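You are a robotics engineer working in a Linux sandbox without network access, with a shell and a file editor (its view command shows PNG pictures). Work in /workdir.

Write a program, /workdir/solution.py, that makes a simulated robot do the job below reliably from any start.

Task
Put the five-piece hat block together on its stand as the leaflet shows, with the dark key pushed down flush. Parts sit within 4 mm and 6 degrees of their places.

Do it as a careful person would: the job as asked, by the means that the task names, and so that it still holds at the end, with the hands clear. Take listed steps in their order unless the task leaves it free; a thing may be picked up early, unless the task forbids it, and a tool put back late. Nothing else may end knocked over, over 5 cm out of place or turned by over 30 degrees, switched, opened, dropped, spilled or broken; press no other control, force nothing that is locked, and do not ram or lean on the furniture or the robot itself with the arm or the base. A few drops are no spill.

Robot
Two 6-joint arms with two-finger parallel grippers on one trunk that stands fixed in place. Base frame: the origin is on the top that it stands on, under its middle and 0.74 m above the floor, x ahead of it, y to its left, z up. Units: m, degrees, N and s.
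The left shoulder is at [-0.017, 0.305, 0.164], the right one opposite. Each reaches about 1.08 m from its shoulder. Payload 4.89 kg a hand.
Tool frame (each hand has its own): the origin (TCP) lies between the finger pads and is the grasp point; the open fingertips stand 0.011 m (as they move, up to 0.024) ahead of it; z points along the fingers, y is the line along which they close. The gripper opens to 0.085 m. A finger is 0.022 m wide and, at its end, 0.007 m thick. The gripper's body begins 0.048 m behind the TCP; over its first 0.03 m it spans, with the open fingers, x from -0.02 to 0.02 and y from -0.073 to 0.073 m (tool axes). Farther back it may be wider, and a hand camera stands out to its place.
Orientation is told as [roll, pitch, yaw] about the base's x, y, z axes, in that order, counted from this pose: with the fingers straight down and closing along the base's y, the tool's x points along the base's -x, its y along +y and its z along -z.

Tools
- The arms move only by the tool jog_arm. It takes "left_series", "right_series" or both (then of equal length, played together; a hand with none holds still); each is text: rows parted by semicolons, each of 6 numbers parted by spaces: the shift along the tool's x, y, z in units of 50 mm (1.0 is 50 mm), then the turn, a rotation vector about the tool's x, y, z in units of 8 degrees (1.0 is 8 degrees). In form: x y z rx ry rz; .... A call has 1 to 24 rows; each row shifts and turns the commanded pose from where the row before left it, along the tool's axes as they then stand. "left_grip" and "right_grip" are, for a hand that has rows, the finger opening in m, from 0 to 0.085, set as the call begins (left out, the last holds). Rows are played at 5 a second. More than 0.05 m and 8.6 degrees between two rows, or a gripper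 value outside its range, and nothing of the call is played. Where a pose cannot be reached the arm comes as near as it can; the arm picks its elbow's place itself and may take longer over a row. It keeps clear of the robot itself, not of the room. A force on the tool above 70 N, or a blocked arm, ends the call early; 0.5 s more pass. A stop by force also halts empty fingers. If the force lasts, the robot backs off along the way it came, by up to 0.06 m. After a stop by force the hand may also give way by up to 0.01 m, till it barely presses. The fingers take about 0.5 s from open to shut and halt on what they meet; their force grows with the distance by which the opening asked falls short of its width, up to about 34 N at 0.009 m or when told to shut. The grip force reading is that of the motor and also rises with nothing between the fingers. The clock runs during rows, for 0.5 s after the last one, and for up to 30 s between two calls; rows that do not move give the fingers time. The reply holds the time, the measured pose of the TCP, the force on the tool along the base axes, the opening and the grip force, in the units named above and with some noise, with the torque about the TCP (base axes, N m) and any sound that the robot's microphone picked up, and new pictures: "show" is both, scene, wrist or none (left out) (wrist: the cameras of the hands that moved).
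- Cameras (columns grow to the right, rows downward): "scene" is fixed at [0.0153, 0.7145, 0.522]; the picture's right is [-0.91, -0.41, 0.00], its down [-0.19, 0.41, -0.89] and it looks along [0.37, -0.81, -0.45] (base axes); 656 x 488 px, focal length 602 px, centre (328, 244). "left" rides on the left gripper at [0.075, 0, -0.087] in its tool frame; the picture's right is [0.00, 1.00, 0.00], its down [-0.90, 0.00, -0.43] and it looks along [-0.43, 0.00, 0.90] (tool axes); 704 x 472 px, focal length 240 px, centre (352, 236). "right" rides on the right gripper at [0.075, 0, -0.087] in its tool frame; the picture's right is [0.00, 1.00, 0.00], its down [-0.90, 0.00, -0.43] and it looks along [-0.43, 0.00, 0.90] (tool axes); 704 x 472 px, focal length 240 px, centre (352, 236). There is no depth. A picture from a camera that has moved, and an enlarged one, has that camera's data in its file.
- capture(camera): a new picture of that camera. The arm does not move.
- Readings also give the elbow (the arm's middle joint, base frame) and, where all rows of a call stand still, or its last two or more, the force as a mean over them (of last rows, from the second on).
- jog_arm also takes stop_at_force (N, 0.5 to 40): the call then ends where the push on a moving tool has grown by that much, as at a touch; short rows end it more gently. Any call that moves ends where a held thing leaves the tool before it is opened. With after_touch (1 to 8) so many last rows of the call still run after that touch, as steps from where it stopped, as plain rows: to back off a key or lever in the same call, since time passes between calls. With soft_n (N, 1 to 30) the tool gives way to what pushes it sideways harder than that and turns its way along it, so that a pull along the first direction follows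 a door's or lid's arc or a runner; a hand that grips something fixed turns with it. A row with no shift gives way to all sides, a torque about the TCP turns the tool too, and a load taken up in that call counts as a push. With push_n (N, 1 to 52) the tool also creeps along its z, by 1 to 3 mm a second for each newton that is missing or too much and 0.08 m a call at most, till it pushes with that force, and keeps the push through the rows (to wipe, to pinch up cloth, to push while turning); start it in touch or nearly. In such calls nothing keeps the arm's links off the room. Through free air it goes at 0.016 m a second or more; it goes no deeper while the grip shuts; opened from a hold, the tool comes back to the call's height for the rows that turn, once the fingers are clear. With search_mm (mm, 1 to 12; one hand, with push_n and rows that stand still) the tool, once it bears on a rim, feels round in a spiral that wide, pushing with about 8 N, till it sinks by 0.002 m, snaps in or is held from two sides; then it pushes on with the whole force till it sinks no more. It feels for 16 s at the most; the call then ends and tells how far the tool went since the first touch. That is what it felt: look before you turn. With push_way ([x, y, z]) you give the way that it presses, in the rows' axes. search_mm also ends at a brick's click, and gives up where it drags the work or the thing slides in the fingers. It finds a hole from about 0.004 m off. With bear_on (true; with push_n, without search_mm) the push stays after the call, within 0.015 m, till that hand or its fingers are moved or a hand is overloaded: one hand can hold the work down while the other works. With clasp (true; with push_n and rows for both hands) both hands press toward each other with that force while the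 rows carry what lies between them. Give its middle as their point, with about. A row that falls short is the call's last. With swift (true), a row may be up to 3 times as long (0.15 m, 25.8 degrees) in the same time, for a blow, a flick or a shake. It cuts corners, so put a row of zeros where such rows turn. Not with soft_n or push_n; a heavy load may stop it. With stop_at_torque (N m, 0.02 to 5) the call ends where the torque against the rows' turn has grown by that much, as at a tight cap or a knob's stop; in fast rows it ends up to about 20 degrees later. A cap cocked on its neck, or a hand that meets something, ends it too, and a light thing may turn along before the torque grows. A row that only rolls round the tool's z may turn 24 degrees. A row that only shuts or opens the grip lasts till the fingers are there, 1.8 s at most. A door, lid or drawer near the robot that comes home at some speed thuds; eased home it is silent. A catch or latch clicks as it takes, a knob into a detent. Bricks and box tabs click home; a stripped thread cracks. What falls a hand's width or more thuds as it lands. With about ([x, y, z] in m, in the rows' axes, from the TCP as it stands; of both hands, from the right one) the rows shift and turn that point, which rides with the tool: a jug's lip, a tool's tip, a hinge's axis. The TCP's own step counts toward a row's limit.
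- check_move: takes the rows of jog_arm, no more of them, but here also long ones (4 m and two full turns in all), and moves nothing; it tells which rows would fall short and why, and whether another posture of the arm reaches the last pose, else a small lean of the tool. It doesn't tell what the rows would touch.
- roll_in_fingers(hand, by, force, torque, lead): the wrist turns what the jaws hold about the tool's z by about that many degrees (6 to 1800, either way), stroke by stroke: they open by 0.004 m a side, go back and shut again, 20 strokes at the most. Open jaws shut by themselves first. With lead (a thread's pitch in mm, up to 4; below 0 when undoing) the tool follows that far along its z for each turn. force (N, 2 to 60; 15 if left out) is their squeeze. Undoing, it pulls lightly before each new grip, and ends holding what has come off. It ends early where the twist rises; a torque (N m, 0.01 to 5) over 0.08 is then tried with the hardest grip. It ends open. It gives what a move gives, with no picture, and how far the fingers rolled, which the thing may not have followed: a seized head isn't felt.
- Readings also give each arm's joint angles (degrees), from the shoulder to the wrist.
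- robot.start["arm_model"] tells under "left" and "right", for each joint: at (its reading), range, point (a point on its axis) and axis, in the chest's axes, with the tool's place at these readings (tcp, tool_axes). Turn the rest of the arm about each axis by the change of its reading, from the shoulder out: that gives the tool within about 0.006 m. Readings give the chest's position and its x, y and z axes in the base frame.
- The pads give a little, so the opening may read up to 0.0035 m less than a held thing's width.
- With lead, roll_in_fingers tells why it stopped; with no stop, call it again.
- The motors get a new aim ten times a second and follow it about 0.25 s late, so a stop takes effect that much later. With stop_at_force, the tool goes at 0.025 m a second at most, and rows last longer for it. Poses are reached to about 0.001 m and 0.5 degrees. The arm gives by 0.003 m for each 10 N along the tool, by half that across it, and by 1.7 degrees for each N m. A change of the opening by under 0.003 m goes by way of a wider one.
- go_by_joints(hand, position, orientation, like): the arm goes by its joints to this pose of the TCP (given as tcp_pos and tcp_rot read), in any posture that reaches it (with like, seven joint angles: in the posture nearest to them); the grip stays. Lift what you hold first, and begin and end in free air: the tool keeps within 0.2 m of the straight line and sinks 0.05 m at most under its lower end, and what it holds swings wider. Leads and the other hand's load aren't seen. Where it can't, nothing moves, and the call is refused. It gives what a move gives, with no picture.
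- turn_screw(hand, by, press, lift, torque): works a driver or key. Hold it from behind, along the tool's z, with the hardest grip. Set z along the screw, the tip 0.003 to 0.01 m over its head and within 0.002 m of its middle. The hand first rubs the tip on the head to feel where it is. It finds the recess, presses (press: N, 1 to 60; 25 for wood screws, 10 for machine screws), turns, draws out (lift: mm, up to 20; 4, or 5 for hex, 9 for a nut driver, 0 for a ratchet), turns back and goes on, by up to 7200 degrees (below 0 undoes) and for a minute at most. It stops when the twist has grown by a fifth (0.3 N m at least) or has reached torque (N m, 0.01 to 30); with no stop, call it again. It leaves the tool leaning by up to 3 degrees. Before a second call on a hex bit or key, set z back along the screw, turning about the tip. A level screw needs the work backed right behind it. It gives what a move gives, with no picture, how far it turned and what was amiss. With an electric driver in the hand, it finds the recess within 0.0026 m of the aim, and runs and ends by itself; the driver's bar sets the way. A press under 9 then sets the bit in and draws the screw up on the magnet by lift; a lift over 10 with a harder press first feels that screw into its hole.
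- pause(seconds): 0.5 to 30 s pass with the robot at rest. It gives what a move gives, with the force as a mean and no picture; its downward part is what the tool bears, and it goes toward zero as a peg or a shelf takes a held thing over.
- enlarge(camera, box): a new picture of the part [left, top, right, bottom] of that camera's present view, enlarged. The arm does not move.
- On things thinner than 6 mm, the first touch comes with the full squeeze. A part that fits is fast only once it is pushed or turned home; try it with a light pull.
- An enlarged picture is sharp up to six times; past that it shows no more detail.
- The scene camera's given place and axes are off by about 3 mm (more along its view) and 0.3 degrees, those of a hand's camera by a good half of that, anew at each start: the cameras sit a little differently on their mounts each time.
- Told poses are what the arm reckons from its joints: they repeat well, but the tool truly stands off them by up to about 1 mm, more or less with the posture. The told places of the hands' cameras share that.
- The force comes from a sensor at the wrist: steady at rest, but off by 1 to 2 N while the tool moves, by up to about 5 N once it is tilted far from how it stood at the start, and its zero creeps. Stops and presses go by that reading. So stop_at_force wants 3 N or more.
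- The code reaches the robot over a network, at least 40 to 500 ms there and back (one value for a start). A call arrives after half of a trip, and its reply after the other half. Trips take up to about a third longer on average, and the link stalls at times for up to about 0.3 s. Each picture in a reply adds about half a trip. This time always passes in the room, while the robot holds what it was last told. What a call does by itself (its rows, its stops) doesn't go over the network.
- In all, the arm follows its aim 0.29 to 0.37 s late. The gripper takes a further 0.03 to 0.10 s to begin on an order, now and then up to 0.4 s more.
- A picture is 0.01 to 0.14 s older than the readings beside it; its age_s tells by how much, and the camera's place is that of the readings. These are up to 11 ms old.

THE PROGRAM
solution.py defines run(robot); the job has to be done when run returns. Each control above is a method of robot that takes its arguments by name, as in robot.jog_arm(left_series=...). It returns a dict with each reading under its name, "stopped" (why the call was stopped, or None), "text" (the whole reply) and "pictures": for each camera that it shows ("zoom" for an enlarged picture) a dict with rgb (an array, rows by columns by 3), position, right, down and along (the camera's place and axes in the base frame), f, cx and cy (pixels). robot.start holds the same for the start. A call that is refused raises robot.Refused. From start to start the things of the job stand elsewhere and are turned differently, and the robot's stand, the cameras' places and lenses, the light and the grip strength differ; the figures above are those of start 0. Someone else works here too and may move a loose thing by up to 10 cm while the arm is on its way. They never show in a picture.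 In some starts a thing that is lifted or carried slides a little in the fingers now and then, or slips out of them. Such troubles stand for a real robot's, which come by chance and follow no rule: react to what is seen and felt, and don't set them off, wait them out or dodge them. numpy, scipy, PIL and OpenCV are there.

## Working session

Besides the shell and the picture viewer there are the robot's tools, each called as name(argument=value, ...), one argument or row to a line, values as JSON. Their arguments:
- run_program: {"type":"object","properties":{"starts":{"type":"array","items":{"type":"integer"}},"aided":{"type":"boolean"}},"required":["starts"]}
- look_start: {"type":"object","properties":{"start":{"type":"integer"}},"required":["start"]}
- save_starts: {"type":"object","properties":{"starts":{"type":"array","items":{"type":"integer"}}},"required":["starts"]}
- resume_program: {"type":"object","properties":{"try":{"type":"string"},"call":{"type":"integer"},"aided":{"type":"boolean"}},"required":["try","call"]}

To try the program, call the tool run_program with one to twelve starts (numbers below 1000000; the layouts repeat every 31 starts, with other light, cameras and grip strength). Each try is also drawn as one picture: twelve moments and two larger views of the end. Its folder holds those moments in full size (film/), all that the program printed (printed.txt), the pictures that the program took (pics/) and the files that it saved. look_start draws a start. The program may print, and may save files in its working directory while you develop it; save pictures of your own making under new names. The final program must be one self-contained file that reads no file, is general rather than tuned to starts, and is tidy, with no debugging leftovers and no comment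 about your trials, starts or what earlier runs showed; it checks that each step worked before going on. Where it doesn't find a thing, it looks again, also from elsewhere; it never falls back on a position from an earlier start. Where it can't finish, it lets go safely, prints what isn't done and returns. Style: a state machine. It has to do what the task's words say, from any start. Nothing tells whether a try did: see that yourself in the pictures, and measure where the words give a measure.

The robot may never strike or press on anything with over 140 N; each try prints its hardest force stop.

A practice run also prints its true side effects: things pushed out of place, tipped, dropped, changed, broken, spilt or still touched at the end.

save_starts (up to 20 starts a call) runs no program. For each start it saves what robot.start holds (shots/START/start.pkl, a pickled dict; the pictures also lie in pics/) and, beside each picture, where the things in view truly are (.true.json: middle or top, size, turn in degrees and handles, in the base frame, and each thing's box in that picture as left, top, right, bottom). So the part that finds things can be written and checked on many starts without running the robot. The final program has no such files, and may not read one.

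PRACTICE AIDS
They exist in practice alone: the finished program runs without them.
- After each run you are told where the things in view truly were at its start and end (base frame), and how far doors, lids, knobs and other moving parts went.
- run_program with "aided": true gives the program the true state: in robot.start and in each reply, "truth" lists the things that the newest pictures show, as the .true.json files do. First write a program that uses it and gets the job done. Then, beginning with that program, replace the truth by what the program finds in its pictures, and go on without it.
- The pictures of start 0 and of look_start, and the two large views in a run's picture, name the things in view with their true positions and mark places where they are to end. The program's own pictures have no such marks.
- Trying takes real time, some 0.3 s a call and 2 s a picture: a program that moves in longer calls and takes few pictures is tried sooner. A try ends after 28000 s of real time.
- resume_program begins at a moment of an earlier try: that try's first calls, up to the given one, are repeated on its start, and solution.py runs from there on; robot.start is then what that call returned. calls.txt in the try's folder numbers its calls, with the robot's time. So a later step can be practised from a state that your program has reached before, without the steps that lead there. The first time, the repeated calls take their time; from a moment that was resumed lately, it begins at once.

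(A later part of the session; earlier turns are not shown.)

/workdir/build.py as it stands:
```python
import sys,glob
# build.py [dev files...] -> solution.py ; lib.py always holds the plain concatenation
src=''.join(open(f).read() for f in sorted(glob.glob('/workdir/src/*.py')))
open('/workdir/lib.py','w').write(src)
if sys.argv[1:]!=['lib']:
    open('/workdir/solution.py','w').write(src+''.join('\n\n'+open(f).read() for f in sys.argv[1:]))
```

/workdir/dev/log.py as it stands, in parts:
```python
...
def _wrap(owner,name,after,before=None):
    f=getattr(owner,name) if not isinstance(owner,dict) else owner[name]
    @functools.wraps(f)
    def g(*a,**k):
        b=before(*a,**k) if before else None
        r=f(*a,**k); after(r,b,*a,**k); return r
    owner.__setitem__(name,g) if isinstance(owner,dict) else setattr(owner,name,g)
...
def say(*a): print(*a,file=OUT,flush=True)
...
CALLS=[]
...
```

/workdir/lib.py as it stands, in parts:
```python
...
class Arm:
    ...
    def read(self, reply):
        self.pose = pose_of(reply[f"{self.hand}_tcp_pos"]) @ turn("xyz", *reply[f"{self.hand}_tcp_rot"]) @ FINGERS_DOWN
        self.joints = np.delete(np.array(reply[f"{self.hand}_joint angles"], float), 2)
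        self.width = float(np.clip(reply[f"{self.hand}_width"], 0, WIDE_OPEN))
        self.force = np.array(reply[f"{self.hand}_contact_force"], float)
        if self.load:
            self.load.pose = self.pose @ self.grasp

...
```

```bash
cd /workdir && cat src/h_job.py; cat dev/log.py dev/tip.py
```

```text
# ---------------------------------------------------------------------------------------------
# The job
# ---------------------------------------------------------------------------------------------

CLOSE_REACHES = (4, 3, 2, 1.5, 1, 0.7, 0.5)
CONFIRMED = 0.3         # the share of a thing's edges that a picture must show where they should be
SURE = 0.42
MOST_SETBACKS, MOST_TRANSFERS = 20, 40


class Job:
    """The state machine. Each state is a method that returns the next state, or None at the end."""

    def __init__(self, robot):
        self.robot, self.cell = robot, Cell(robot)
        self.parts = [Part(shape) for shape in (PEG, COLLAR, SHORT, SHORT, LONG, LONG, KEY)]
        peg, collar, *pieces, key = self.parts
        self.leaflet, self.stand = Part(LEAFLET), Part(STAND)
        self.cell.things = [self.leaflet, self.stand, *pieces[2:], Part(PIECE_BOARD), Part(COLLAR_BOARD), collar, *pieces[:2], key, peg]
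        self.transfer = None
        self.setbacks = self.transfers = 0

    def run(self):
        state = self.find
        while state:
            try:
                state = state()
            except (Setback, self.robot.Refused) as why:
                print(f"Setback: {why}")
                self.setbacks += 1
                state = None if state == self.finish else self.recover if self.setbacks < MOST_SETBACKS else self.finish
        left = [part.shape.name for part in self.parts if part.seat is None]
        print(f"Not done, still to be put in place: {', '.join(left)}." if left else "The hat block is together.")

    # -- Looking ------------------------------------------------------------------------------

    @property
    def known(self):
        return [thing for thing in self.cell.things if thing.pose is not None]

    @property
    def seated(self):
        return [part for part in self.parts if part.seat is not None]

    def look(self, arms, spots, distance, earlier, keep_base=False, around=None):
        """A new view of the spots by whichever arm gets the best one, as a list of one or none."""
        offers = [(*self.cell.viewpoint(arm, spots, distance, earlier, keep_base), arm) for arm in arms]
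        route, _, arm = max(offers, key=lambda offer: offer[1])
        if route is None:
            return []
        arm.travel(route)
        arm.rest(1)
        return [self.cell.picture(arm, around)]

    def look_closely(self, arm, part, count):
        views, corners = [], apply(part.pose, part.shape.skin)
        around = np.vstack([corners + 0.012 * way for way in (*np.eye(3), *-np.eye(3))])
        for _ in range(count):
            views += self.look([arm], corners[::len(corners) // 12 + 1], 0.14 + 1.2 * part.shape.radius, views, around=around)
        return views

    def measure(self, freedom, views, **options):
        """Fit things to the views. What is on the stand goes along with it, unless it is fitted by itself."""
        riders = [part for part in self.seated if part not in freedom] if self.stand in freedom else []
        quality = fit(freedom, views, self.known, riders=riders, **options)
        for part in self.seated:
            part.seat = inverse(self.stand.pose) @ part.pose
        return quality

    def lose(self, thing):
        print(f"The {thing.shape.name} is not where it was.")
        thing.lose()
        for part in self.seated if thing is self.stand else ():
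            part.pose = None

    def confirm(self, views):
        """Give up the places of the things that should show in the views and do not. True if all do."""
        gone = []
        for thing in self.known:
            trial = Part(thing.shape, thing.pose)
            share, length = fit({trial: (KNOWN,)}, views, [other for other in self.known if other is not thing], CLOSE_REACHES)[trial]
            if length > 4 * thing.shape.radius and share < CONFIRMED and not (thing.shape is PEG and thing.seat is not None):
                gone.append(thing)
        for thing in gone:
            if thing.pose is not None:
                self.lose(thing)
        return not gone

    def rise(self, arm, height):
        """Lift the hand straight up till all of it is above the height."""
        lift = height - lowest_of(carried_balls(arm.pose, hand_balls(arm.width)))
        if lift > 0.005:
            arm.line(shift(z=lift) @ arm.pose, step=0.035)

    def review(self):
        """Look over the things again from above."""
        views, spots = [], np.array([thing.centre for thing in self.known if thing in (self.stand, *self.parts)])
        self.cell.ceiling = 0.14
        for arm in self.cell.arms:
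            self.rise(arm, self.cell.ceiling + 0.05)
        for _ in range(4 if len(spots) else 0):
            views += self.look(self.cell.arms, spots, 0.3, views, keep_base=True)
        self.confirm(views)
        return self.find

    def find(self):
        """Look from more and more sides until every thing that has no known place is found."""
        cell, views = self.cell, []
        table = np.mgrid[0:0.66:0.05, -0.5:0.51:0.05, 0.04:0.05].reshape(3, -1).T
        table = table[np.hypot(table[:, 0] - SHOULDER[0], np.abs(table[:, 1]) + SHOULDER[1]) > 0.12]
        for attempt in range(5):
            missing = [thing for thing in cell.things if thing.pose is None and thing.seat is None]
            if not missing or (attempt > 1 and all(thing.shape in (PIECE_BOARD, COLLAR_BOARD) for thing in missing)):
                break
            cell.ceiling = 0.28 if self.leaflet.pose is None else 0.14
            for arm in cell.arms:
                self.rise(arm, cell.ceiling + 0.05)
            spots = table
            if attempt < 2 and all(thing.last_seen is not None for thing in missing):
                spots = table[cdist(table[:, :2], [thing.last_seen[:2, 3] for thing in missing]).min(1) < 0.2 + 0.1 * attempt]
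            keep_base = attempt < 3 and any(thing.shape.height > 0.1 for thing in missing)
            for _ in range(4 if views or spots is not table else 9):
                views += self.look(cell.arms, spots, 0.42 if spots is table and not attempt else 0.33, views, keep_base)
            for thing in missing:
                pose, merit = Search(views, self.known).best(thing.shape, spots.min(0) - 0.05, spots.max(0) + 0.05)
                if thing in self.parts and 0.1 < merit < SURE:
                    pose, merit = self.follow_hint(Part(thing.shape, pose), keep_base)
                thing.pose = pose if merit > CONFIRMED + 0.03 else None
                if thing is self.stand and thing.pose is not None and self.seated:
                    thing.pose = min((thing.pose @ twin for twin in STAND.twins), key=lambda pose: gap(pose, thing.last_seen)[1])
                    for part in self.seated:
                        part.pose = thing.pose @ part.seat
                    self.measure({thing: (FLAT,)}, views)
        missing = [thing.shape.name for thing in (self.leaflet, self.stand, *self.parts) if thing.pose is None]
        if missing:
            raise Setback(f"not found: {', '.join(missing)}")
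        cell.ceiling = 0.0
        return self.choose

    def follow_hint(self, hint, keep_base):
        """Search again, in enlarged pictures, where a part may be."""
        views, reach = [], hint.shape.radius + 0.03
        for _ in range(3):
            views += self.look(self.cell.arms, hint.centre[None], 0.25, views, keep_base, hint.centre + reach * sphere_directions(20))
        return Search(views, self.known).best(hint.shape, hint.centre - reach, hint.centre + reach) if views else (None, 0)

    # -- One part after the other -------------------------------------------------------------

    def seats_for(self, part):
        """The free seats for the part, as (pose, pose on the stand)."""
        if part.shape is PEG:
            seats = [shift(z=HOLE_FLOOR) @ turn("z", heading) for heading in range(0, 360, 30)]
        elif part.shape in (COLLAR, KEY):
            seats = [shift(z=RIM if part.shape is COLLAR else PLATEAU)]
        else:
            taken = [other.seat for other in self.seated if other.shape is part.shape and other is not part]
            seats = [shift(z=PLATEAU) @ side for side in (np.eye(4), HALF_TURN) if all(gap(side, seat)[1] > 90 for seat in taken)]
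        return [(self.stand.pose @ seat, seat) for seat in seats]

    def misfit(self, part):
        """How far the part is from the nearest of its seats, in mm and degrees."""
        poses = [part.pose @ twin for twin in part.shape.twins]
        distance, angle = min((gap(pose, goal, part.shape.centre) for pose in poses for goal, _ in self.seats_for(part)),
                              key=lambda both: both[0] + both[1] * MM)
        return distance / MM, min(map(tilt_of, poses)) if part.shape is PEG else angle

    def in_place(self, part):
        distance, angle = self.misfit(part)
        return distance < 3 and angle < 4.5

    def arms_for(self, part):
        return self.cell.arms if part.centre[1] > 0.03 else self.cell.arms[::-1]

    def plan(self, planner, part, *details):
        """A move by the nearer arm, else by the other one, while the idle arm waits in a berth."""
        cell = self.cell
        for posture, arm in itertools.product((OWN_SIDE, TURNED_BACK), self.arms_for(part)):
            idle = cell.other(arm)
            berth = cell.berth(idle, posture)
            with arm.supposed_at(cell.berth(arm)), idle.supposed_at(berth):
                move = planner(cell, arm, part, *details)
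            if move:
                move.berth = berth
                return move
        return None

    def advance(self, part, depth=2):
        """The part's next move: to its seat, else to a spot from which it gets there in fewer steps."""
        def leads_on(steps):
            def useful(option):
                with supposing({part: option.goal}):
                    return self.advance(part, steps) is not None
            return useful

        if lies_flat(part):
            return self.plan(plan_tipping, part)
        move = self.plan(plan_transfer, part, self.seats_for(part))
        if move is None and depth > 0:
            move = self.plan(plan_transfer, part, free_spots(self.cell, part, np.eye(4)), leads_on(0))
        if move is None and depth > 1 and tilt_of(part.pose) > 45:
            spots = free_spots(self.cell, part, levelled(part.pose[:3, :3]))
            move = self.plan(plan_transfer, part, spots, leads_on(part.shape is not PEG))
        return move

    def make_room(self, part):
        """A transfer that takes away something that keeps the part from its seat, or None."""
        later = self.parts[self.parts.index(part):]
        others = [other for other in self.parts if other is not part and (other.seat is None or other in later)]
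        in_the_way = sorted(others, key=lambda other: -np.linalg.norm(other.centre - part.centre))

        def gets_on(poses):
            with supposing(dict.fromkeys(in_the_way) | poses):
                return self.advance(part) is not None

        if not gets_on({}):
            return None
        for other in list(in_the_way):
            if gets_on({other: other.pose}):
                in_the_way.remove(other)
        for other in in_the_way[::-1]:
            if lies_flat(other):
                return self.plan(plan_tipping, other)
            for attitude in (np.eye(4), levelled(other.pose[:3, :3]))[:1 + (tilt_of(other.pose) > 45)]:
                spots = free_spots(self.cell, other, attitude)
                move = self.plan(plan_transfer, other, spots, lambda option: gets_on({option.part: option.goal}))
                if move:
                    return move
        return None

    def choose(self):
        """Plan the next transfer for the leaflet's next part, and look closely at what is to be taken."""
        loose = [part for part in self.parts if part.seat is None]
        if not loose or self.transfers >= MOST_TRANSFERS:
            return self.finish
        due = [part for part in loose if part.shape is loose[0].shape]
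        ways = itertools.chain((self.advance(part, depth) for depth in (0, 2) for part in due), map(self.make_room, due))
        self.transfer = next(filter(None, ways), None)
        if self.transfer is None:
            print(f"There is no way to take the {due[0].shape.name}.")
            return self.finish
        return self.prepare

    def prepare(self):
        """Measure the part from close by, and plan its move again."""
        cell, move = self.cell, self.transfer
        arm, part = move.arm, move.part
        self.transfers += 1
        cell.park(cell.other(arm), move.berth)
        if not self.inspect(arm, part):
            return self.find
        if isinstance(move, Tipping):
            self.transfer = plan_tipping(cell, arm, part)
        elif move.seat is None:
            self.transfer = plan_transfer(cell, arm, part, [(move.goal, None)])
        elif self.in_place(part):
            part.seat = inverse(self.stand.pose) @ part.pose
            return self.choose
        else:
            self.transfer = plan_transfer(cell, arm, part, self.seats_for(part))
        return self.approach if self.transfer else self.choose

    def inspect(self, arm, part):
        """Measure a loose part from close by. False if it or another thing is no longer in its place."""
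        views = self.look_closely(arm, part, 2 if tilt_of(part.pose) < 20 else 3)
        if not views:
            return True
        share, _ = self.measure({part: (FREE,)}, views)[part]
        if share < CONFIRMED + 0.03:
            self.lose(part)
            return False
        return self.confirm([self.cell.picture(arm)])

    def approach(self):
        """Go to the part and see that it is still there."""
        cell, move = self.cell, self.transfer
        arm, part = move.arm, move.part
        arm.rest(3, grip=move.opening)
        cell.go(arm, move.hover)
        arm.rest(1)
        before = Part(part.shape, part.pose)
        view = cell.picture(arm, apply(part.pose, part.shape.corners))
        share, _ = self.measure({part: (KNOWN,)}, [view], reaches=CLOSE_REACHES)[part]
        if share < CONFIRMED or not part.like(before, 0.006, 8):
            self.lose(part)
            return self.find
        return self.tip_up if isinstance(move, Tipping) else self.take

    def tip_up(self):
        """Roll a long piece onto its foot."""
        tipping = self.transfer
        arm, part = tipping.arm, tipping.part
        stopped = arm.line(tipping.tool(0, -0.008), step=0.006, stop_at_force=6)
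        if stopped or not arm.line(tipping.tool(0, 0.006), step=0.002, stop_at_force=4):
            raise Setback("the fingers did not find the long piece's side")
        touch = (arm.pose - tipping.tool(0))[:3, 3] @ part.pose[:3, 1] * -tipping.sense
        path = [tipping.tool(angle, touch + np.interp(angle, (10, 50), (0.004, 0.0005))) for angle in (0, 0, *range(0, 76, 2))]
        stopped = arm.play(path)
        arm.line(arm.pose @ shift(z=-0.02), step=0.002)
        arm.line(arm.pose @ shift(z=-0.07))
        if stopped:
            raise Setback("the long piece would not roll")
        part.pose = tipping.rolled(tilt_of(part.pose))
        part.lose()
        return self.find

    def take(self):
        """Grip the part and lift it."""
        transfer = self.transfer
        arm, part = transfer.arm, transfer.part
        pick = transfer.pick
        stopped = arm.line(pick, step=0.006, stop_at_force=6)
        if stopped and gap(arm.pose, pick)[0] > 0.005:
            raise Setback(f"the fingers met something on the way to the {part.shape.name}")
        arm.settle(arm.pose @ shift(z=-0.002) if stopped else pick)
        arm.rest(1, grip=transfer.thickness + 0.004)
        arm.rest(3, grip=0)
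        if not -0.005 < arm.width - transfer.thickness < 0.004:
            raise Setback(f"the fingers did not get the {part.shape.name}")
        part.pose, part.seat = part.pose @ transfer.twin, None
        transfer.origin = part.pose
        arm.load, arm.grasp = part, inverse(arm.pose) @ pick @ transfer.grasp
        if arm.line(pose_of(transfer.lifted[:3, 3], arm.pose[:3, :3]), step=0.012):
            raise Setback(f"the {part.shape.name} did not come up")
        return self.carry

    def holds(self):
        return self.transfer.arm.width > self.transfer.thickness - 0.007

    def must_hold(self):
        if not self.holds():
            raise Setback(f"the {self.transfer.part.shape.name} slipped out")

    def carry(self):
        """Bring the part above its goal, or above another one if it now sits wrongly for that."""
        cell, transfer = self.cell, self.transfer
        arm, part = transfer.arm, transfer.part
        self.must_hold()
        goals = [(transfer.goal, transfer.seat), *(self.seats_for(part) if transfer.seat is not None else ())]
        for transfer.goal, transfer.seat in goals + free_spots(cell, part, levelled(part.pose[:3, :3])):
            if can_put(cell, transfer, arm.grasp):
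                cell.go(arm, transfer.entry(arm.grasp)[0])
                return self.put
        raise Setback(f"there is no place for the {part.shape.name}")

    def aim(self):
        """See, in one picture, how the part sits in the fingers and where its goal is."""
        transfer = self.transfer
        arm, part = transfer.arm, transfer.part
        arm.rest(1)
        self.must_hold()
        around = apply(part.pose, part.shape.corners)
        if transfer.seat is not None:
            around = np.vstack([around, apply(self.stand.pose, STAND.corners)])
        view = self.cell.picture(arm, around)
        part.pose = slid_pose(part, arm.pose, view, self.known)
        freedom = {part: (IN_FINGERS, hanging(arm.pose))} | ({} if transfer.seat is None else {self.stand: (STILL,)})
        quality = self.measure(freedom, [view], reaches=(6, 5, *CLOSE_REACHES, 0.5))
        arm.grasp = inverse(arm.pose) @ part.pose
        for thing, (share, length) in quality.items():
            if share < CONFIRMED and length > thing.shape.radius:
                raise Setback(f"the {thing.shape.name} is not seen where it should be")
        if transfer.seat is not None:
            transfer.goal = self.stand.pose @ transfer.seat

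    def put(self):
        """Aim the part and lower it by touch, till it is felt to be in its place."""
        transfer = self.transfer
        arm, part = transfer.arm, transfer.part
        for _ in range(3):
            self.aim()
            if not can_put(self.cell, transfer, arm.grasp):
                return self.carry
            if arm.line(transfer.entry(arm.grasp)[1], step=0.006, stop_at_force=6):
                raise Setback(f"the {part.shape.name} met something above its place")
            self.aim()
            if self.lower():
                self.must_hold()
                return self.release
            arm.line(shift(z=transfer.entry(arm.grasp)[1][2, 3] - arm.pose[2, 3]) @ arm.pose, step=0.008)
        raise Setback(f"the {part.shape.name} would not go in")

    def lower(self):
        """Take the part the last of the way. True if it went down far enough."""
        transfer = self.transfer
        arm, part = transfer.arm, transfer.part

        def height():
            return part.pose[2, 3] - transfer.goal[2, 3]

        for pose in transfer.entry(arm.grasp)[1:]:
            if arm.line(pose, step=0.004, stop_at_force=8):
                return False
            arm.settle(pose)
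        end = -0.008 if transfer.seat is None else LET_GO_ABOVE.get(part.shape, -0.008)
        arm.line(shift(z=end - height()) @ arm.pose, step=0.002, stop_at_force=6, soft_n=4)
        if transfer.seat is None:
            return True
        if part.shape is PEG and height() > 0.005:
            arm.rest(5, push_n=12, search_mm=5, push_way=(-arm.pose[2, :3]).tolist())
        return height() < DEEP_ENOUGH.get(part.shape, 0.004)

    def let_go(self, arm):
        """Open the fingers a little and draw the hand back."""
        arm.rest(3, grip=arm.width + 0.012)
        arm.load = arm.grasp = None
        away = self.cell.backed_off(arm, arm.pose, -arm.pose[:3, 2], (0.07, 0.1, 0.14))
        arm.line(arm.pose @ shift(z=-0.07) if away is None else away, step=0.015)

    def release(self):
        transfer = self.transfer
        arm, part = transfer.arm, transfer.part
        self.let_go(arm)
        if transfer.seat is not None and part.shape is KEY:
            return self.press
        part.pose = shift(z=transfer.goal[2, 3] - part.pose[2, 3]) @ part.pose
        if transfer.seat is None:
            return self.choose
        part.seat = inverse(self.stand.pose) @ part.pose
        return self.check

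    def press(self):
        """Push the key down with the shut fingers, and feel whether it is flush."""
        arm, key, goal = self.transfer.arm, self.transfer.part, self.transfer.goal
        arm.rest(3, grip=0)
        flush = goal[2, 3] + KEY.height + fingertip(0)
        down = pose_of((*goal[:2, 3], flush)) @ turn("z", heading_of(arm.pose) + 180) @ FINGERS_DOWN
        above = shift(z=key.pose[2, 3] - goal[2, 3] + 0.012) @ down
        arm.line(above)
        arm.line(shift(z=-0.004) @ down, step=0.004, stop_at_force=8)
        for force in (25, 45):
            arm.rest(10, push_n=force)
            proud = arm.pose[2, 3] - flush
            if proud < 0.0015:
                break
        arm.line(shift(z=0.015) @ above)
        key.pose = shift(z=max(proud, 0)) @ goal
        key.seat = inverse(self.stand.pose) @ key.pose
        return self.check

    def check(self):
        """Measure what is on the stand. A part that is out of place counts as loose again."""
        arm = self.transfer.arm
        arm.rest(3, grip=WIDE_OPEN)
        views = self.look_closely(arm, self.stand, 2)
        freedom = {self.stand: (FLAT,)} | {part: (SEATED,) for part in self.seated}
        quality = self.measure(freedom, views, reaches=(*CLOSE_REACHES, 0.5))
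        for thing, (share, length) in quality.items():
            if share < CONFIRMED and length > 3 * thing.shape.radius:
                self.lose(thing)
                return self.review
        for part in self.seated:
            if not self.in_place(part):
                print(f"The {part.shape.name} is not quite in its place.")
                part.seat = None
        return self.choose if self.confirm([self.cell.picture(arm)]) else self.find

    def recover(self):
        """Back off. A part that is still held goes to a free spot; then the table is looked over."""
        transfer = self.transfer
        if transfer is None:
            return self.review
        arm, part = transfer.arm, transfer.part
        arm.rest(2)
        if arm.load and self.holds():
            lifted = self.cell.backed_off(arm, arm.pose, UP, (0.02, 0.045, 0.08, 0.13), slack=0.02)
            arm.line(shift(z=0.1) @ arm.pose if lifted is None else lifted, step=0.012)
            transfer.goal, transfer.seat = transfer.origin, None
            return self.carry
        if arm.load:
            self.lose(part)
        if not self.cell.is_free(arm, arm.joints) or arm.load:
            self.let_go(arm)
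        arm.rest(3, grip=WIDE_OPEN)
        return self.review

    def finish(self):
        """Put down what is still held and take the hands away."""
        for arm in self.cell.arms:
            if arm.load:
                arm.line(shift(z=-arm.load.lowest - 0.005) @ arm.pose, step=0.004, stop_at_force=6)
                self.let_go(arm)
            self.cell.park(arm)
        return None


def run(robot):
    Job(robot).run()
# ---- dev logging
import pickle,time,functools,warnings
warnings.filterwarnings('ignore',message='Gimbal')
LOG=[]; FITS=[]; T0=time.time()
def _wrap(owner,name,after,before=None):
    f=getattr(owner,name) if not isinstance(owner,dict) else owner[name]
    @functools.wraps(f)
    def g(*a,**k):
        b=before(*a,**k) if before else None
        r=f(*a,**k); after(r,b,*a,**k); return r
    owner.__setitem__(name,g) if isinstance(owner,dict) else setattr(owner,name,g)
def _v(r,b,self,picture,balls): self.index=len(LOG); LOG.append((dict(picture),balls))
_wrap(View,'__init__',_v)
def P(T):
    e=Rotation.from_matrix(T[:3,:3]).as_euler('xyz',degrees=True)
    return '(%.1f %.1f %.1f|%.1f %.1f %.1f)'%(*(T[:3,3]*1000),*e)
OUT=open('log.txt','w')
def say(*a): print(*a,file=OUT,flush=True)
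QUIET=[0]
def _fb(freedom,views,others=(),*a,**k): return [p.pose for p in freedom],[(o.shape.name,o.pose) for o in others if o not in freedom]
def _f(r,b,freedom,views,others=(),*a,**k):
    if QUIET[0]==2: CONF.extend('%s%.2f/%.1f'%(p.shape.name[:3],r[p][0],r[p][1]/p.shape.radius) for p in r if r[p][1]>2*p.shape.radius)
    if QUIET[0]: return
    FITS.append(dict(views=[v.index for v in views],parts=[(p.shape.name,s,p.pose,freedom[p]) for p,s in zip(freedom,b[0])],others=b[1],k=k))
    say('  fit#%d'%(len(FITS)-1),[v.index for v in views])
    for p,s in zip(freedom,b[0]):
        d=twist_between(s,p.pose,p.shape.centre)
        say('     %-6s q%.2f/%.2f'%(p.shape.name[:6],*r[p]),P(p.pose),'c',(p.centre*1000).round(1),'d',(d[:3]*1000).round(1),np.degrees(d[3:]).round(1))
_wrap(globals(),'fit',_f,_fb)
def _sb(*a,**k): QUIET[0]=1; return time.process_time()
def _s(r,b,self,shape,*a):
    QUIET[0]=0; say('  search',shape.name,len(self.views),None if r[0] is None else '%s %s m%.2f'%(P(r[0]),(apply(r[0],shape.centre)*1000).round(),r[1]),'%.1fs'%(time.process_time()-b))
_wrap(Search,'best',_s,_sb)
def _sl(r,b,part,tool,view,others):
    QUIET[0]=0; d=twist_between(inverse(tool)@part.pose,inverse(tool)@r,apply(inverse(part.pose),tool[:3,3]))
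    if np.abs(d[:3]).max()>0.002 or np.abs(d[3:]).max()>0.03: say('  SLID',(d[:3]*1000).round(1),np.degrees(d[3:]).round(1),'%.1fs'%(time.process_time()-b))
_wrap(globals(),'slid_pose',_sl,_sb)
_fit=fit
def _cb(self,views): QUIET[0]=2; CONF.clear(); FITS.append(dict(views=[v.index for v in views],parts=[],others=[(o.shape.name,o.pose) for o in self.known],k={}))
def _c(r,b,*a): QUIET[0]=0; say('  confirm#%d'%(len(FITS)-1),r,' '.join(CONF))
CONF=[]
_wrap(Job,'confirm',_c,_cb)
_print=print
def print(*a,**k):
    _print(*a,**k)
    if not k: say('!!',*a)
def _p(r,b,self,poses,grip=None,**o):
    if r or o or grip is not None: say('    play',self.hand,len(poses),o,'' if grip is None else 'grip %.3f'%grip,'->',r,'tcp',(self.pose[:3,3]*1000).round(1),'miss',((self.pose[:3,3]-poses[-1][:3,3])*1000).round(1),'F',self.force,'w',self.width)
_wrap(Arm,'play',_p)
def _pl(r,b,cell,arm,part,goals,*a): say('  plan',arm.hand,part.shape.name,len(goals),None if r is None else ('seat' if r.seat is not None else 'spot',P(r.pick),P(r.goal),'cost %.1f'%r.cost,r.opening),'%.1fs'%(time.process_time()-b))
_wrap(globals(),'plan_transfer',_pl,lambda *a:time.process_time())
for _n in [n for n in 'review find prepare choose approach take carry put release press check recover finish tip_up'.split() if hasattr(Job,n)]:
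    _wrap(Job,_n,lambda *a,**k:None,lambda self,_n=_n:say('== %s  real %.0fs cpu %.0fs'%(_n,time.time()-T0,time.process_time())))
CALLS=[]
class Spy:
    def __init__(s,robot): s._r=robot; s.start=robot.start; s.Refused=robot.Refused; CALLS.append(('start',{},s._slim(robot.start)))
    def _slim(s,r):
        r=dict(r); r.pop('text',None)
        r['pictures']={c:dict(p,rgb=cv2.imencode('.png',p['rgb'])[1]) for c,p in r.get('pictures',{}).items()}
        return r
    def __getattr__(s,name):
        def call(**k):
            try: r=getattr(s._r,name)(**k)
            except s.Refused as e: CALLS.append((name,k,str(e))); raise
            CALLS.append((name,k,s._slim(r)))
            if isinstance(r,dict) and r.get('sound'): say('    sound at call',len(CALLS)-1,r['sound'])
            return r
        return call
def _pp(r,b,self,poses,grip=None,**o):
    if r and 'as much as was asked' not in r: say('    call',len(CALLS)-1,'joints',self.joints)
_wrap(Arm,'play',_pp)
_run=run
def run(robot):
    try: _run(Spy(robot))
    except Exception:
        import traceback; say(traceback.format_exc()); _print('CRASH',traceback.format_exc()[-150:])
    finally:
        for p,b in LOG: p['rgb']=cv2.imencode('.png',p['rgb'])[1]
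        pickle.dump((LOG,FITS),open('views.pkl','wb')); pickle.dump(CALLS,open('calls.pkl','wb'))
def _choose(self):
    flat=[p for p in self.parts if lies_flat(p)]
    say('flat',[P(p.pose) for p in flat])
    if not flat or self.transfers>=2: return self.finish
    self.transfer=self.advance(flat[0]); say('tipping',self.transfer and (self.transfer.arm.hand,self.transfer.side,self.transfer.lag))
    return self.prepare if self.transfer else self.finish
Job.choose=_choose
_tu=Job.tip_up
def _tip(self):
    t=self.transfer; say('TIP at call',len(CALLS)-1,t.arm.hand,t.side,t.lag,t.part.pose.round(5).tolist()); return _tu(self)
Job.tip_up=_tip
```

```bash
cd /workdir && python3 - <<'E'
s=open('dev/log.py').read()
s=s.replace("_run=run\n","""def _mark(self,n):
    t=self.transfer
    say('   at call',len(CALLS)-1)
    if n=='tip_up': say('TIP',t.arm.hand,t.side,t.lag,t.part.pose.round(5).tolist())
for _n in 'tip_up take put press recover choose'.split():
    _wrap(Job,_n,lambda *a,**k:None,lambda self,_n=_n:_mark(self,_n))
_run=run
""")
open('dev/log.py','w').write(s)
E
python3 build.py dev/log.py && python3 -c "import solution" && cat lg.sh && cat t2.py
```

```text
#!/bin/bash
sed -e 's/stopped in row \([0-9]*\) ([a-z]* hand): the force on the tool changed by as much as was asked; the commanded pose now lies on the row.s line, as far along as the tool got/TOUCH@\1/' -e "s/'stop_at_force'/saf/" -e 's/ c \[[^]]*\]//' -e 's/  */ /g' runs/$1/log.txt
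# runs the whole state machine offline: true poses, kinematic robot, seeing stubbed out
import sys,time,os
os.environ['OMP_NUM_THREADS']='1'; os.environ['OPENBLAS_NUM_THREADS']='1'
from ds import *
import fake,lib
FIX=json.load(open('/workdir/fix.json'))
def scene(s):
    T=truth_parts(s)
    for name,c,e in FIX.get(str(s),[]):
        m=[p for p in T if p.shape.name==name]; p=min(m,key=lambda p:np.linalg.norm(p.centre*1000-c)) if m else None
        if p is None or np.linalg.norm(p.centre*1000-c)>30: p=Part(SHAPES[name]); T.append(p)
        else: c=p.centre*1000
        R=turn('xyz',*e); p.pose=pose_of(np.array(c)/1000-apply(R,p.shape.centre))@R
    for p in T:
        if p.shape in (SHORT,LONG,KEY,PEG) and p.lowest<0: p.pose=shift(z=-p.lowest)@p.pose
    return T
class V:
    def __init__(s,arm): s.eye=(arm.pose@CAMERA)[:3,3]
    def shows(s,p): return np.ones(len(p),bool)
def stub(m):
    m.fit=lambda freedom,*a,**k:{p:(0.8,1.0) for p in freedom}
    m.Cell.picture=lambda self,arm,around=None:V(arm)
    m.slid_pose=lambda part,*a:part.pose
stub(lib)
def trial(s,T=None):
    robot=fake.Fake(s); job=Job(robot); cell=job.cell; T=T or scene(s); robot.job=job; out=[]
    for th in cell.things:
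        m=[p for p in T if p.shape is th.shape]
        if m: th.pose=m[0].pose; T.remove(m[0])
    if job.leaflet.pose is None: job.leaflet.pose=shift(0.6,0.06)
    job.parts=[p for p in job.parts if p.pose is not None]; cell.things=[p for p in cell.things if p.pose is not None]
    for arm in cell.arms: job.rise(arm,0.33)
    take=job.take
    def t():
        tr=job.transfer; out.append('%s:%s%s%.0f'%(tr.part.shape.name[:3],tr.arm.hand[0],'' if tr.seat is not None else '*' if tilt_of(tr.goal)<5 else '~',tr.cost)); return take()
    tip=job.tip_up
    def tp():
        tr=job.transfer; out.append('tip:%s'%tr.arm.hand[0]); tr.arm.play([tr.tool(0,-.03),*map(tr.tool,range(0,76,5))]); tr.arm.line(tr.arm.pose@shift(z=-.09)); tr.part.pose=tr.rolled(tilt_of(tr.part.pose)); return job.choose
    job.tip_up=tp
    job.take=t; lib.print=lambda *a:out.append('['+' '.join(map(str,a))[:60]+']') if 'together' not in a[0] else None
    t0=time.time(); job.run(); print(s,' '.join(out),'%.0fs %d calls'%(time.time()-t0,robot.calls),flush=True); return job
if __name__=='__main__':
    for s in map(int,sys.argv[1:]) if sys.argv[1:] else range(31): trial(s)
```

run_program(
  starts=[6,0,4],
)

```text
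start 6: the program crashed; ended at 1914 s after 963 calls; force stops 0; side effects: none; picture: runs/018_start6/film.png
truly, at the start (base frame, m): hat block stand middle [0.295, 0.11, 0.015], turned -90.0 degrees; oval block collar middle [0.281, 0.376, 0.02], turned -86.0 degrees; brass block peg middle [0.281, 0.376, 0.032], turned -86.0 degrees; long block piece middle [0.174, -0.206, 0.063], turned 168.0 degrees; short block piece middle [0.482, -0.239, 0.055], turned -98.0 degrees; long block piece middle [0.346, -0.416, 0.029], turned -175.0 degrees; short block piece middle [0.301, -0.196, 0.063], turned 152.0 degrees; dark block key middle [0.106, -0.02, 0.055], turned 151.0 degrees; hat block leaflet middle [0.558, 0.083, 0.133], turned -90.0 degrees; block piece board middle [0.3, -0.185, 0.004], turned -90.0 degrees; collar board middle [0.281, 0.376, 0.01], turned -86.0 degrees
truly, at the end (base frame, m): hat block stand middle [0.295, 0.11, 0.015], turned -90.0 degrees; oval block collar middle [0.295, 0.109, 0.036], turned -91.0 degrees; brass block peg middle [0.295, 0.109, 0.03], turned -174.0 degrees; long block piece middle [0.295, 0.059, 0.085], turned -90.0 degrees; short block piece middle [0.232, 0.11, 0.085], turned 90.0 degrees; long block piece middle [0.281, -0.377, 0.029], turned -142.0 degrees; short block piece middle [0.358, 0.111, 0.085], turned -89.0 degrees; dark block key middle [0.106, -0.02, 0.055], turned 151.0 degrees; block piece board middle [0.3, -0.182, 0.004], turned -90.0 degrees; hat block leaflet middle [0.558, 0.083, 0.133], turned -90.0 degrees
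Setback: the fingers did not find the long piece's side
The long piece is not where it was.
Not done, still to be put in place: long piece, key.
Traceback (most recent call last):
  File "solution.py", line 1913, in run
    pickle.dump((LOG,FITS),open('views.pkl','wb')); pickle.dump(CALLS,open('calls.pkl','wb'))
    ~~~~~~~~~~~^^^^^^^^^^^^^^^^^^^^^^^^^^^^^^^^^^^
_pickle.PicklingError: Can't pickle <class '<run_path>.Part'>: import of module '<run_path>' failed

start 0: the program crashed; ended at 1084 s after 607 calls; force stops 0; side effects: none; picture: runs/018_start0/film.png
truly, at the start (base frame, m): hat block stand middle [0.287, -0.042, 0.015], turned -90.0 degrees; oval block collar middle [0.3, 0.235, 0.02], turned -90.0 degrees; brass block peg middle [0.315, 0.099, 0.024], turned 69.0 degrees; long block piece middle [0.21, -0.47, 0.063], turned -150.0 degrees; short block piece middle [0.384, -0.403, 0.063], turned 32.0 degrees; long block piece middle [0.322, -0.25, 0.063], turned 83.0 degrees; short block piece middle [0.176, -0.26, 0.063], turned 34.0 degrees; dark block key middle [0.281, -0.34, 0.063], turned -97.0 degrees; hat block leaflet middle [0.552, -0.021, 0.133], turned -90.0 degrees; collar board middle [0.3, 0.235, 0.01], turned -90.0 degrees
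truly, at the end (base frame, m): hat block stand middle [0.287, -0.042, 0.015], turned -90.0 degrees; oval block collar middle [0.288, -0.042, 0.036], turned -90.0 degrees; long block piece middle [0.288, -0.093, 0.085], turned -89.0 degrees; short block piece middle [0.351, -0.041, 0.085], turned -89.0 degrees; long block piece middle [0.287, 0.01, 0.085], turned 90.0 degrees; short block piece middle [0.224, -0.043, 0.085], turned 90.0 degrees; dark block key middle [0.287, -0.043, 0.085], turned -90.0 degrees
Setback: the left arm was stopped on its way: stopped in row 2 (left hand): the held thing left the tool; the commanded pose is now the measured one
The collar is not where it was.
The collar is not where it was.
Setback: the collar slipped out
The collar is not where it was.
The collar is not where it was.
Setback: the long piece slipped out
The long piece is not where it was.
The long piece is not where it was.
The hat block is together.
Traceback (most recent call last):
  File "solution.py", line 1913, in run
    pickle.dump((LOG,FITS),open('views.pkl','wb')); pickle.dump(CALLS,open('calls.pkl','wb'))
    ~~~~~~~~~~~^^^^^^^^^^^^^^^^^^^^^^^^^^^^^^^^^^^
_pickle.PicklingError: Can't pickle <class '<run_path>.Part'>: import of module '<run_path>' failed

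start 4: the program crashed; ended at 993 s after 524 calls; force stops 0; side effects: none; picture: runs/018_start4/film.png
truly, at the start (base frame, m): hat block stand middle [0.295, 0.01, 0.015], turned -90.0 degrees; oval block collar middle [0.252, 0.316, 0.02], turned -7.0 degrees; brass block peg middle [0.178, 0.17, 0.032], turned -120.0 degrees; long block piece middle [0.365, -0.419, 0.063], turned -132.0 degrees; short block piece middle [0.092, -0.115, 0.055], turned 45.0 degrees; long block piece middle [0.399, -0.259, 0.063], turned -83.0 degrees; short block piece middle [0.012, -0.217, 0.055], turned 171.0 degrees; dark block key middle [0.195, -0.323, 0.063], turned -113.0 degrees; hat block leaflet middle [0.55, 0.01, 0.133], turned -90.0 degrees; block piece board middle [0.3, -0.285, 0.004], turned -90.0 degrees
truly, at the end (base frame, m): hat block stand middle [0.295, 0.01, 0.015], turned -90.0 degrees; oval block collar middle [0.296, 0.01, 0.036], turned -90.0 degrees; brass block peg middle [0.295, 0.01, 0.03], turned -117.0 degrees; long block piece middle [0.296, 0.062, 0.085], turned 89.0 degrees; short block piece middle [0.232, 0.011, 0.085], turned 90.0 degrees; long block piece middle [0.295, -0.041, 0.085], turned -90.0 degrees; short block piece middle [0.359, 0.01, 0.085], turned -91.0 degrees; dark block key middle [0.295, 0.01, 0.085], turned 90.0 degrees
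The hat block is together.
Traceback (most recent call last):
  File "solution.py", line 1913, in run
    pickle.dump((LOG,FITS),open('views.pkl','wb')); pickle.dump(CALLS,open('calls.pkl','wb'))
    ~~~~~~~~~~~^^^^^^^^^^^^^^^^^^^^^^^^^^^^^^^^^^^
_pickle.PicklingError: Can't pickle <class '<run_path>.Part'>: import of module '<run_path>' failed
```

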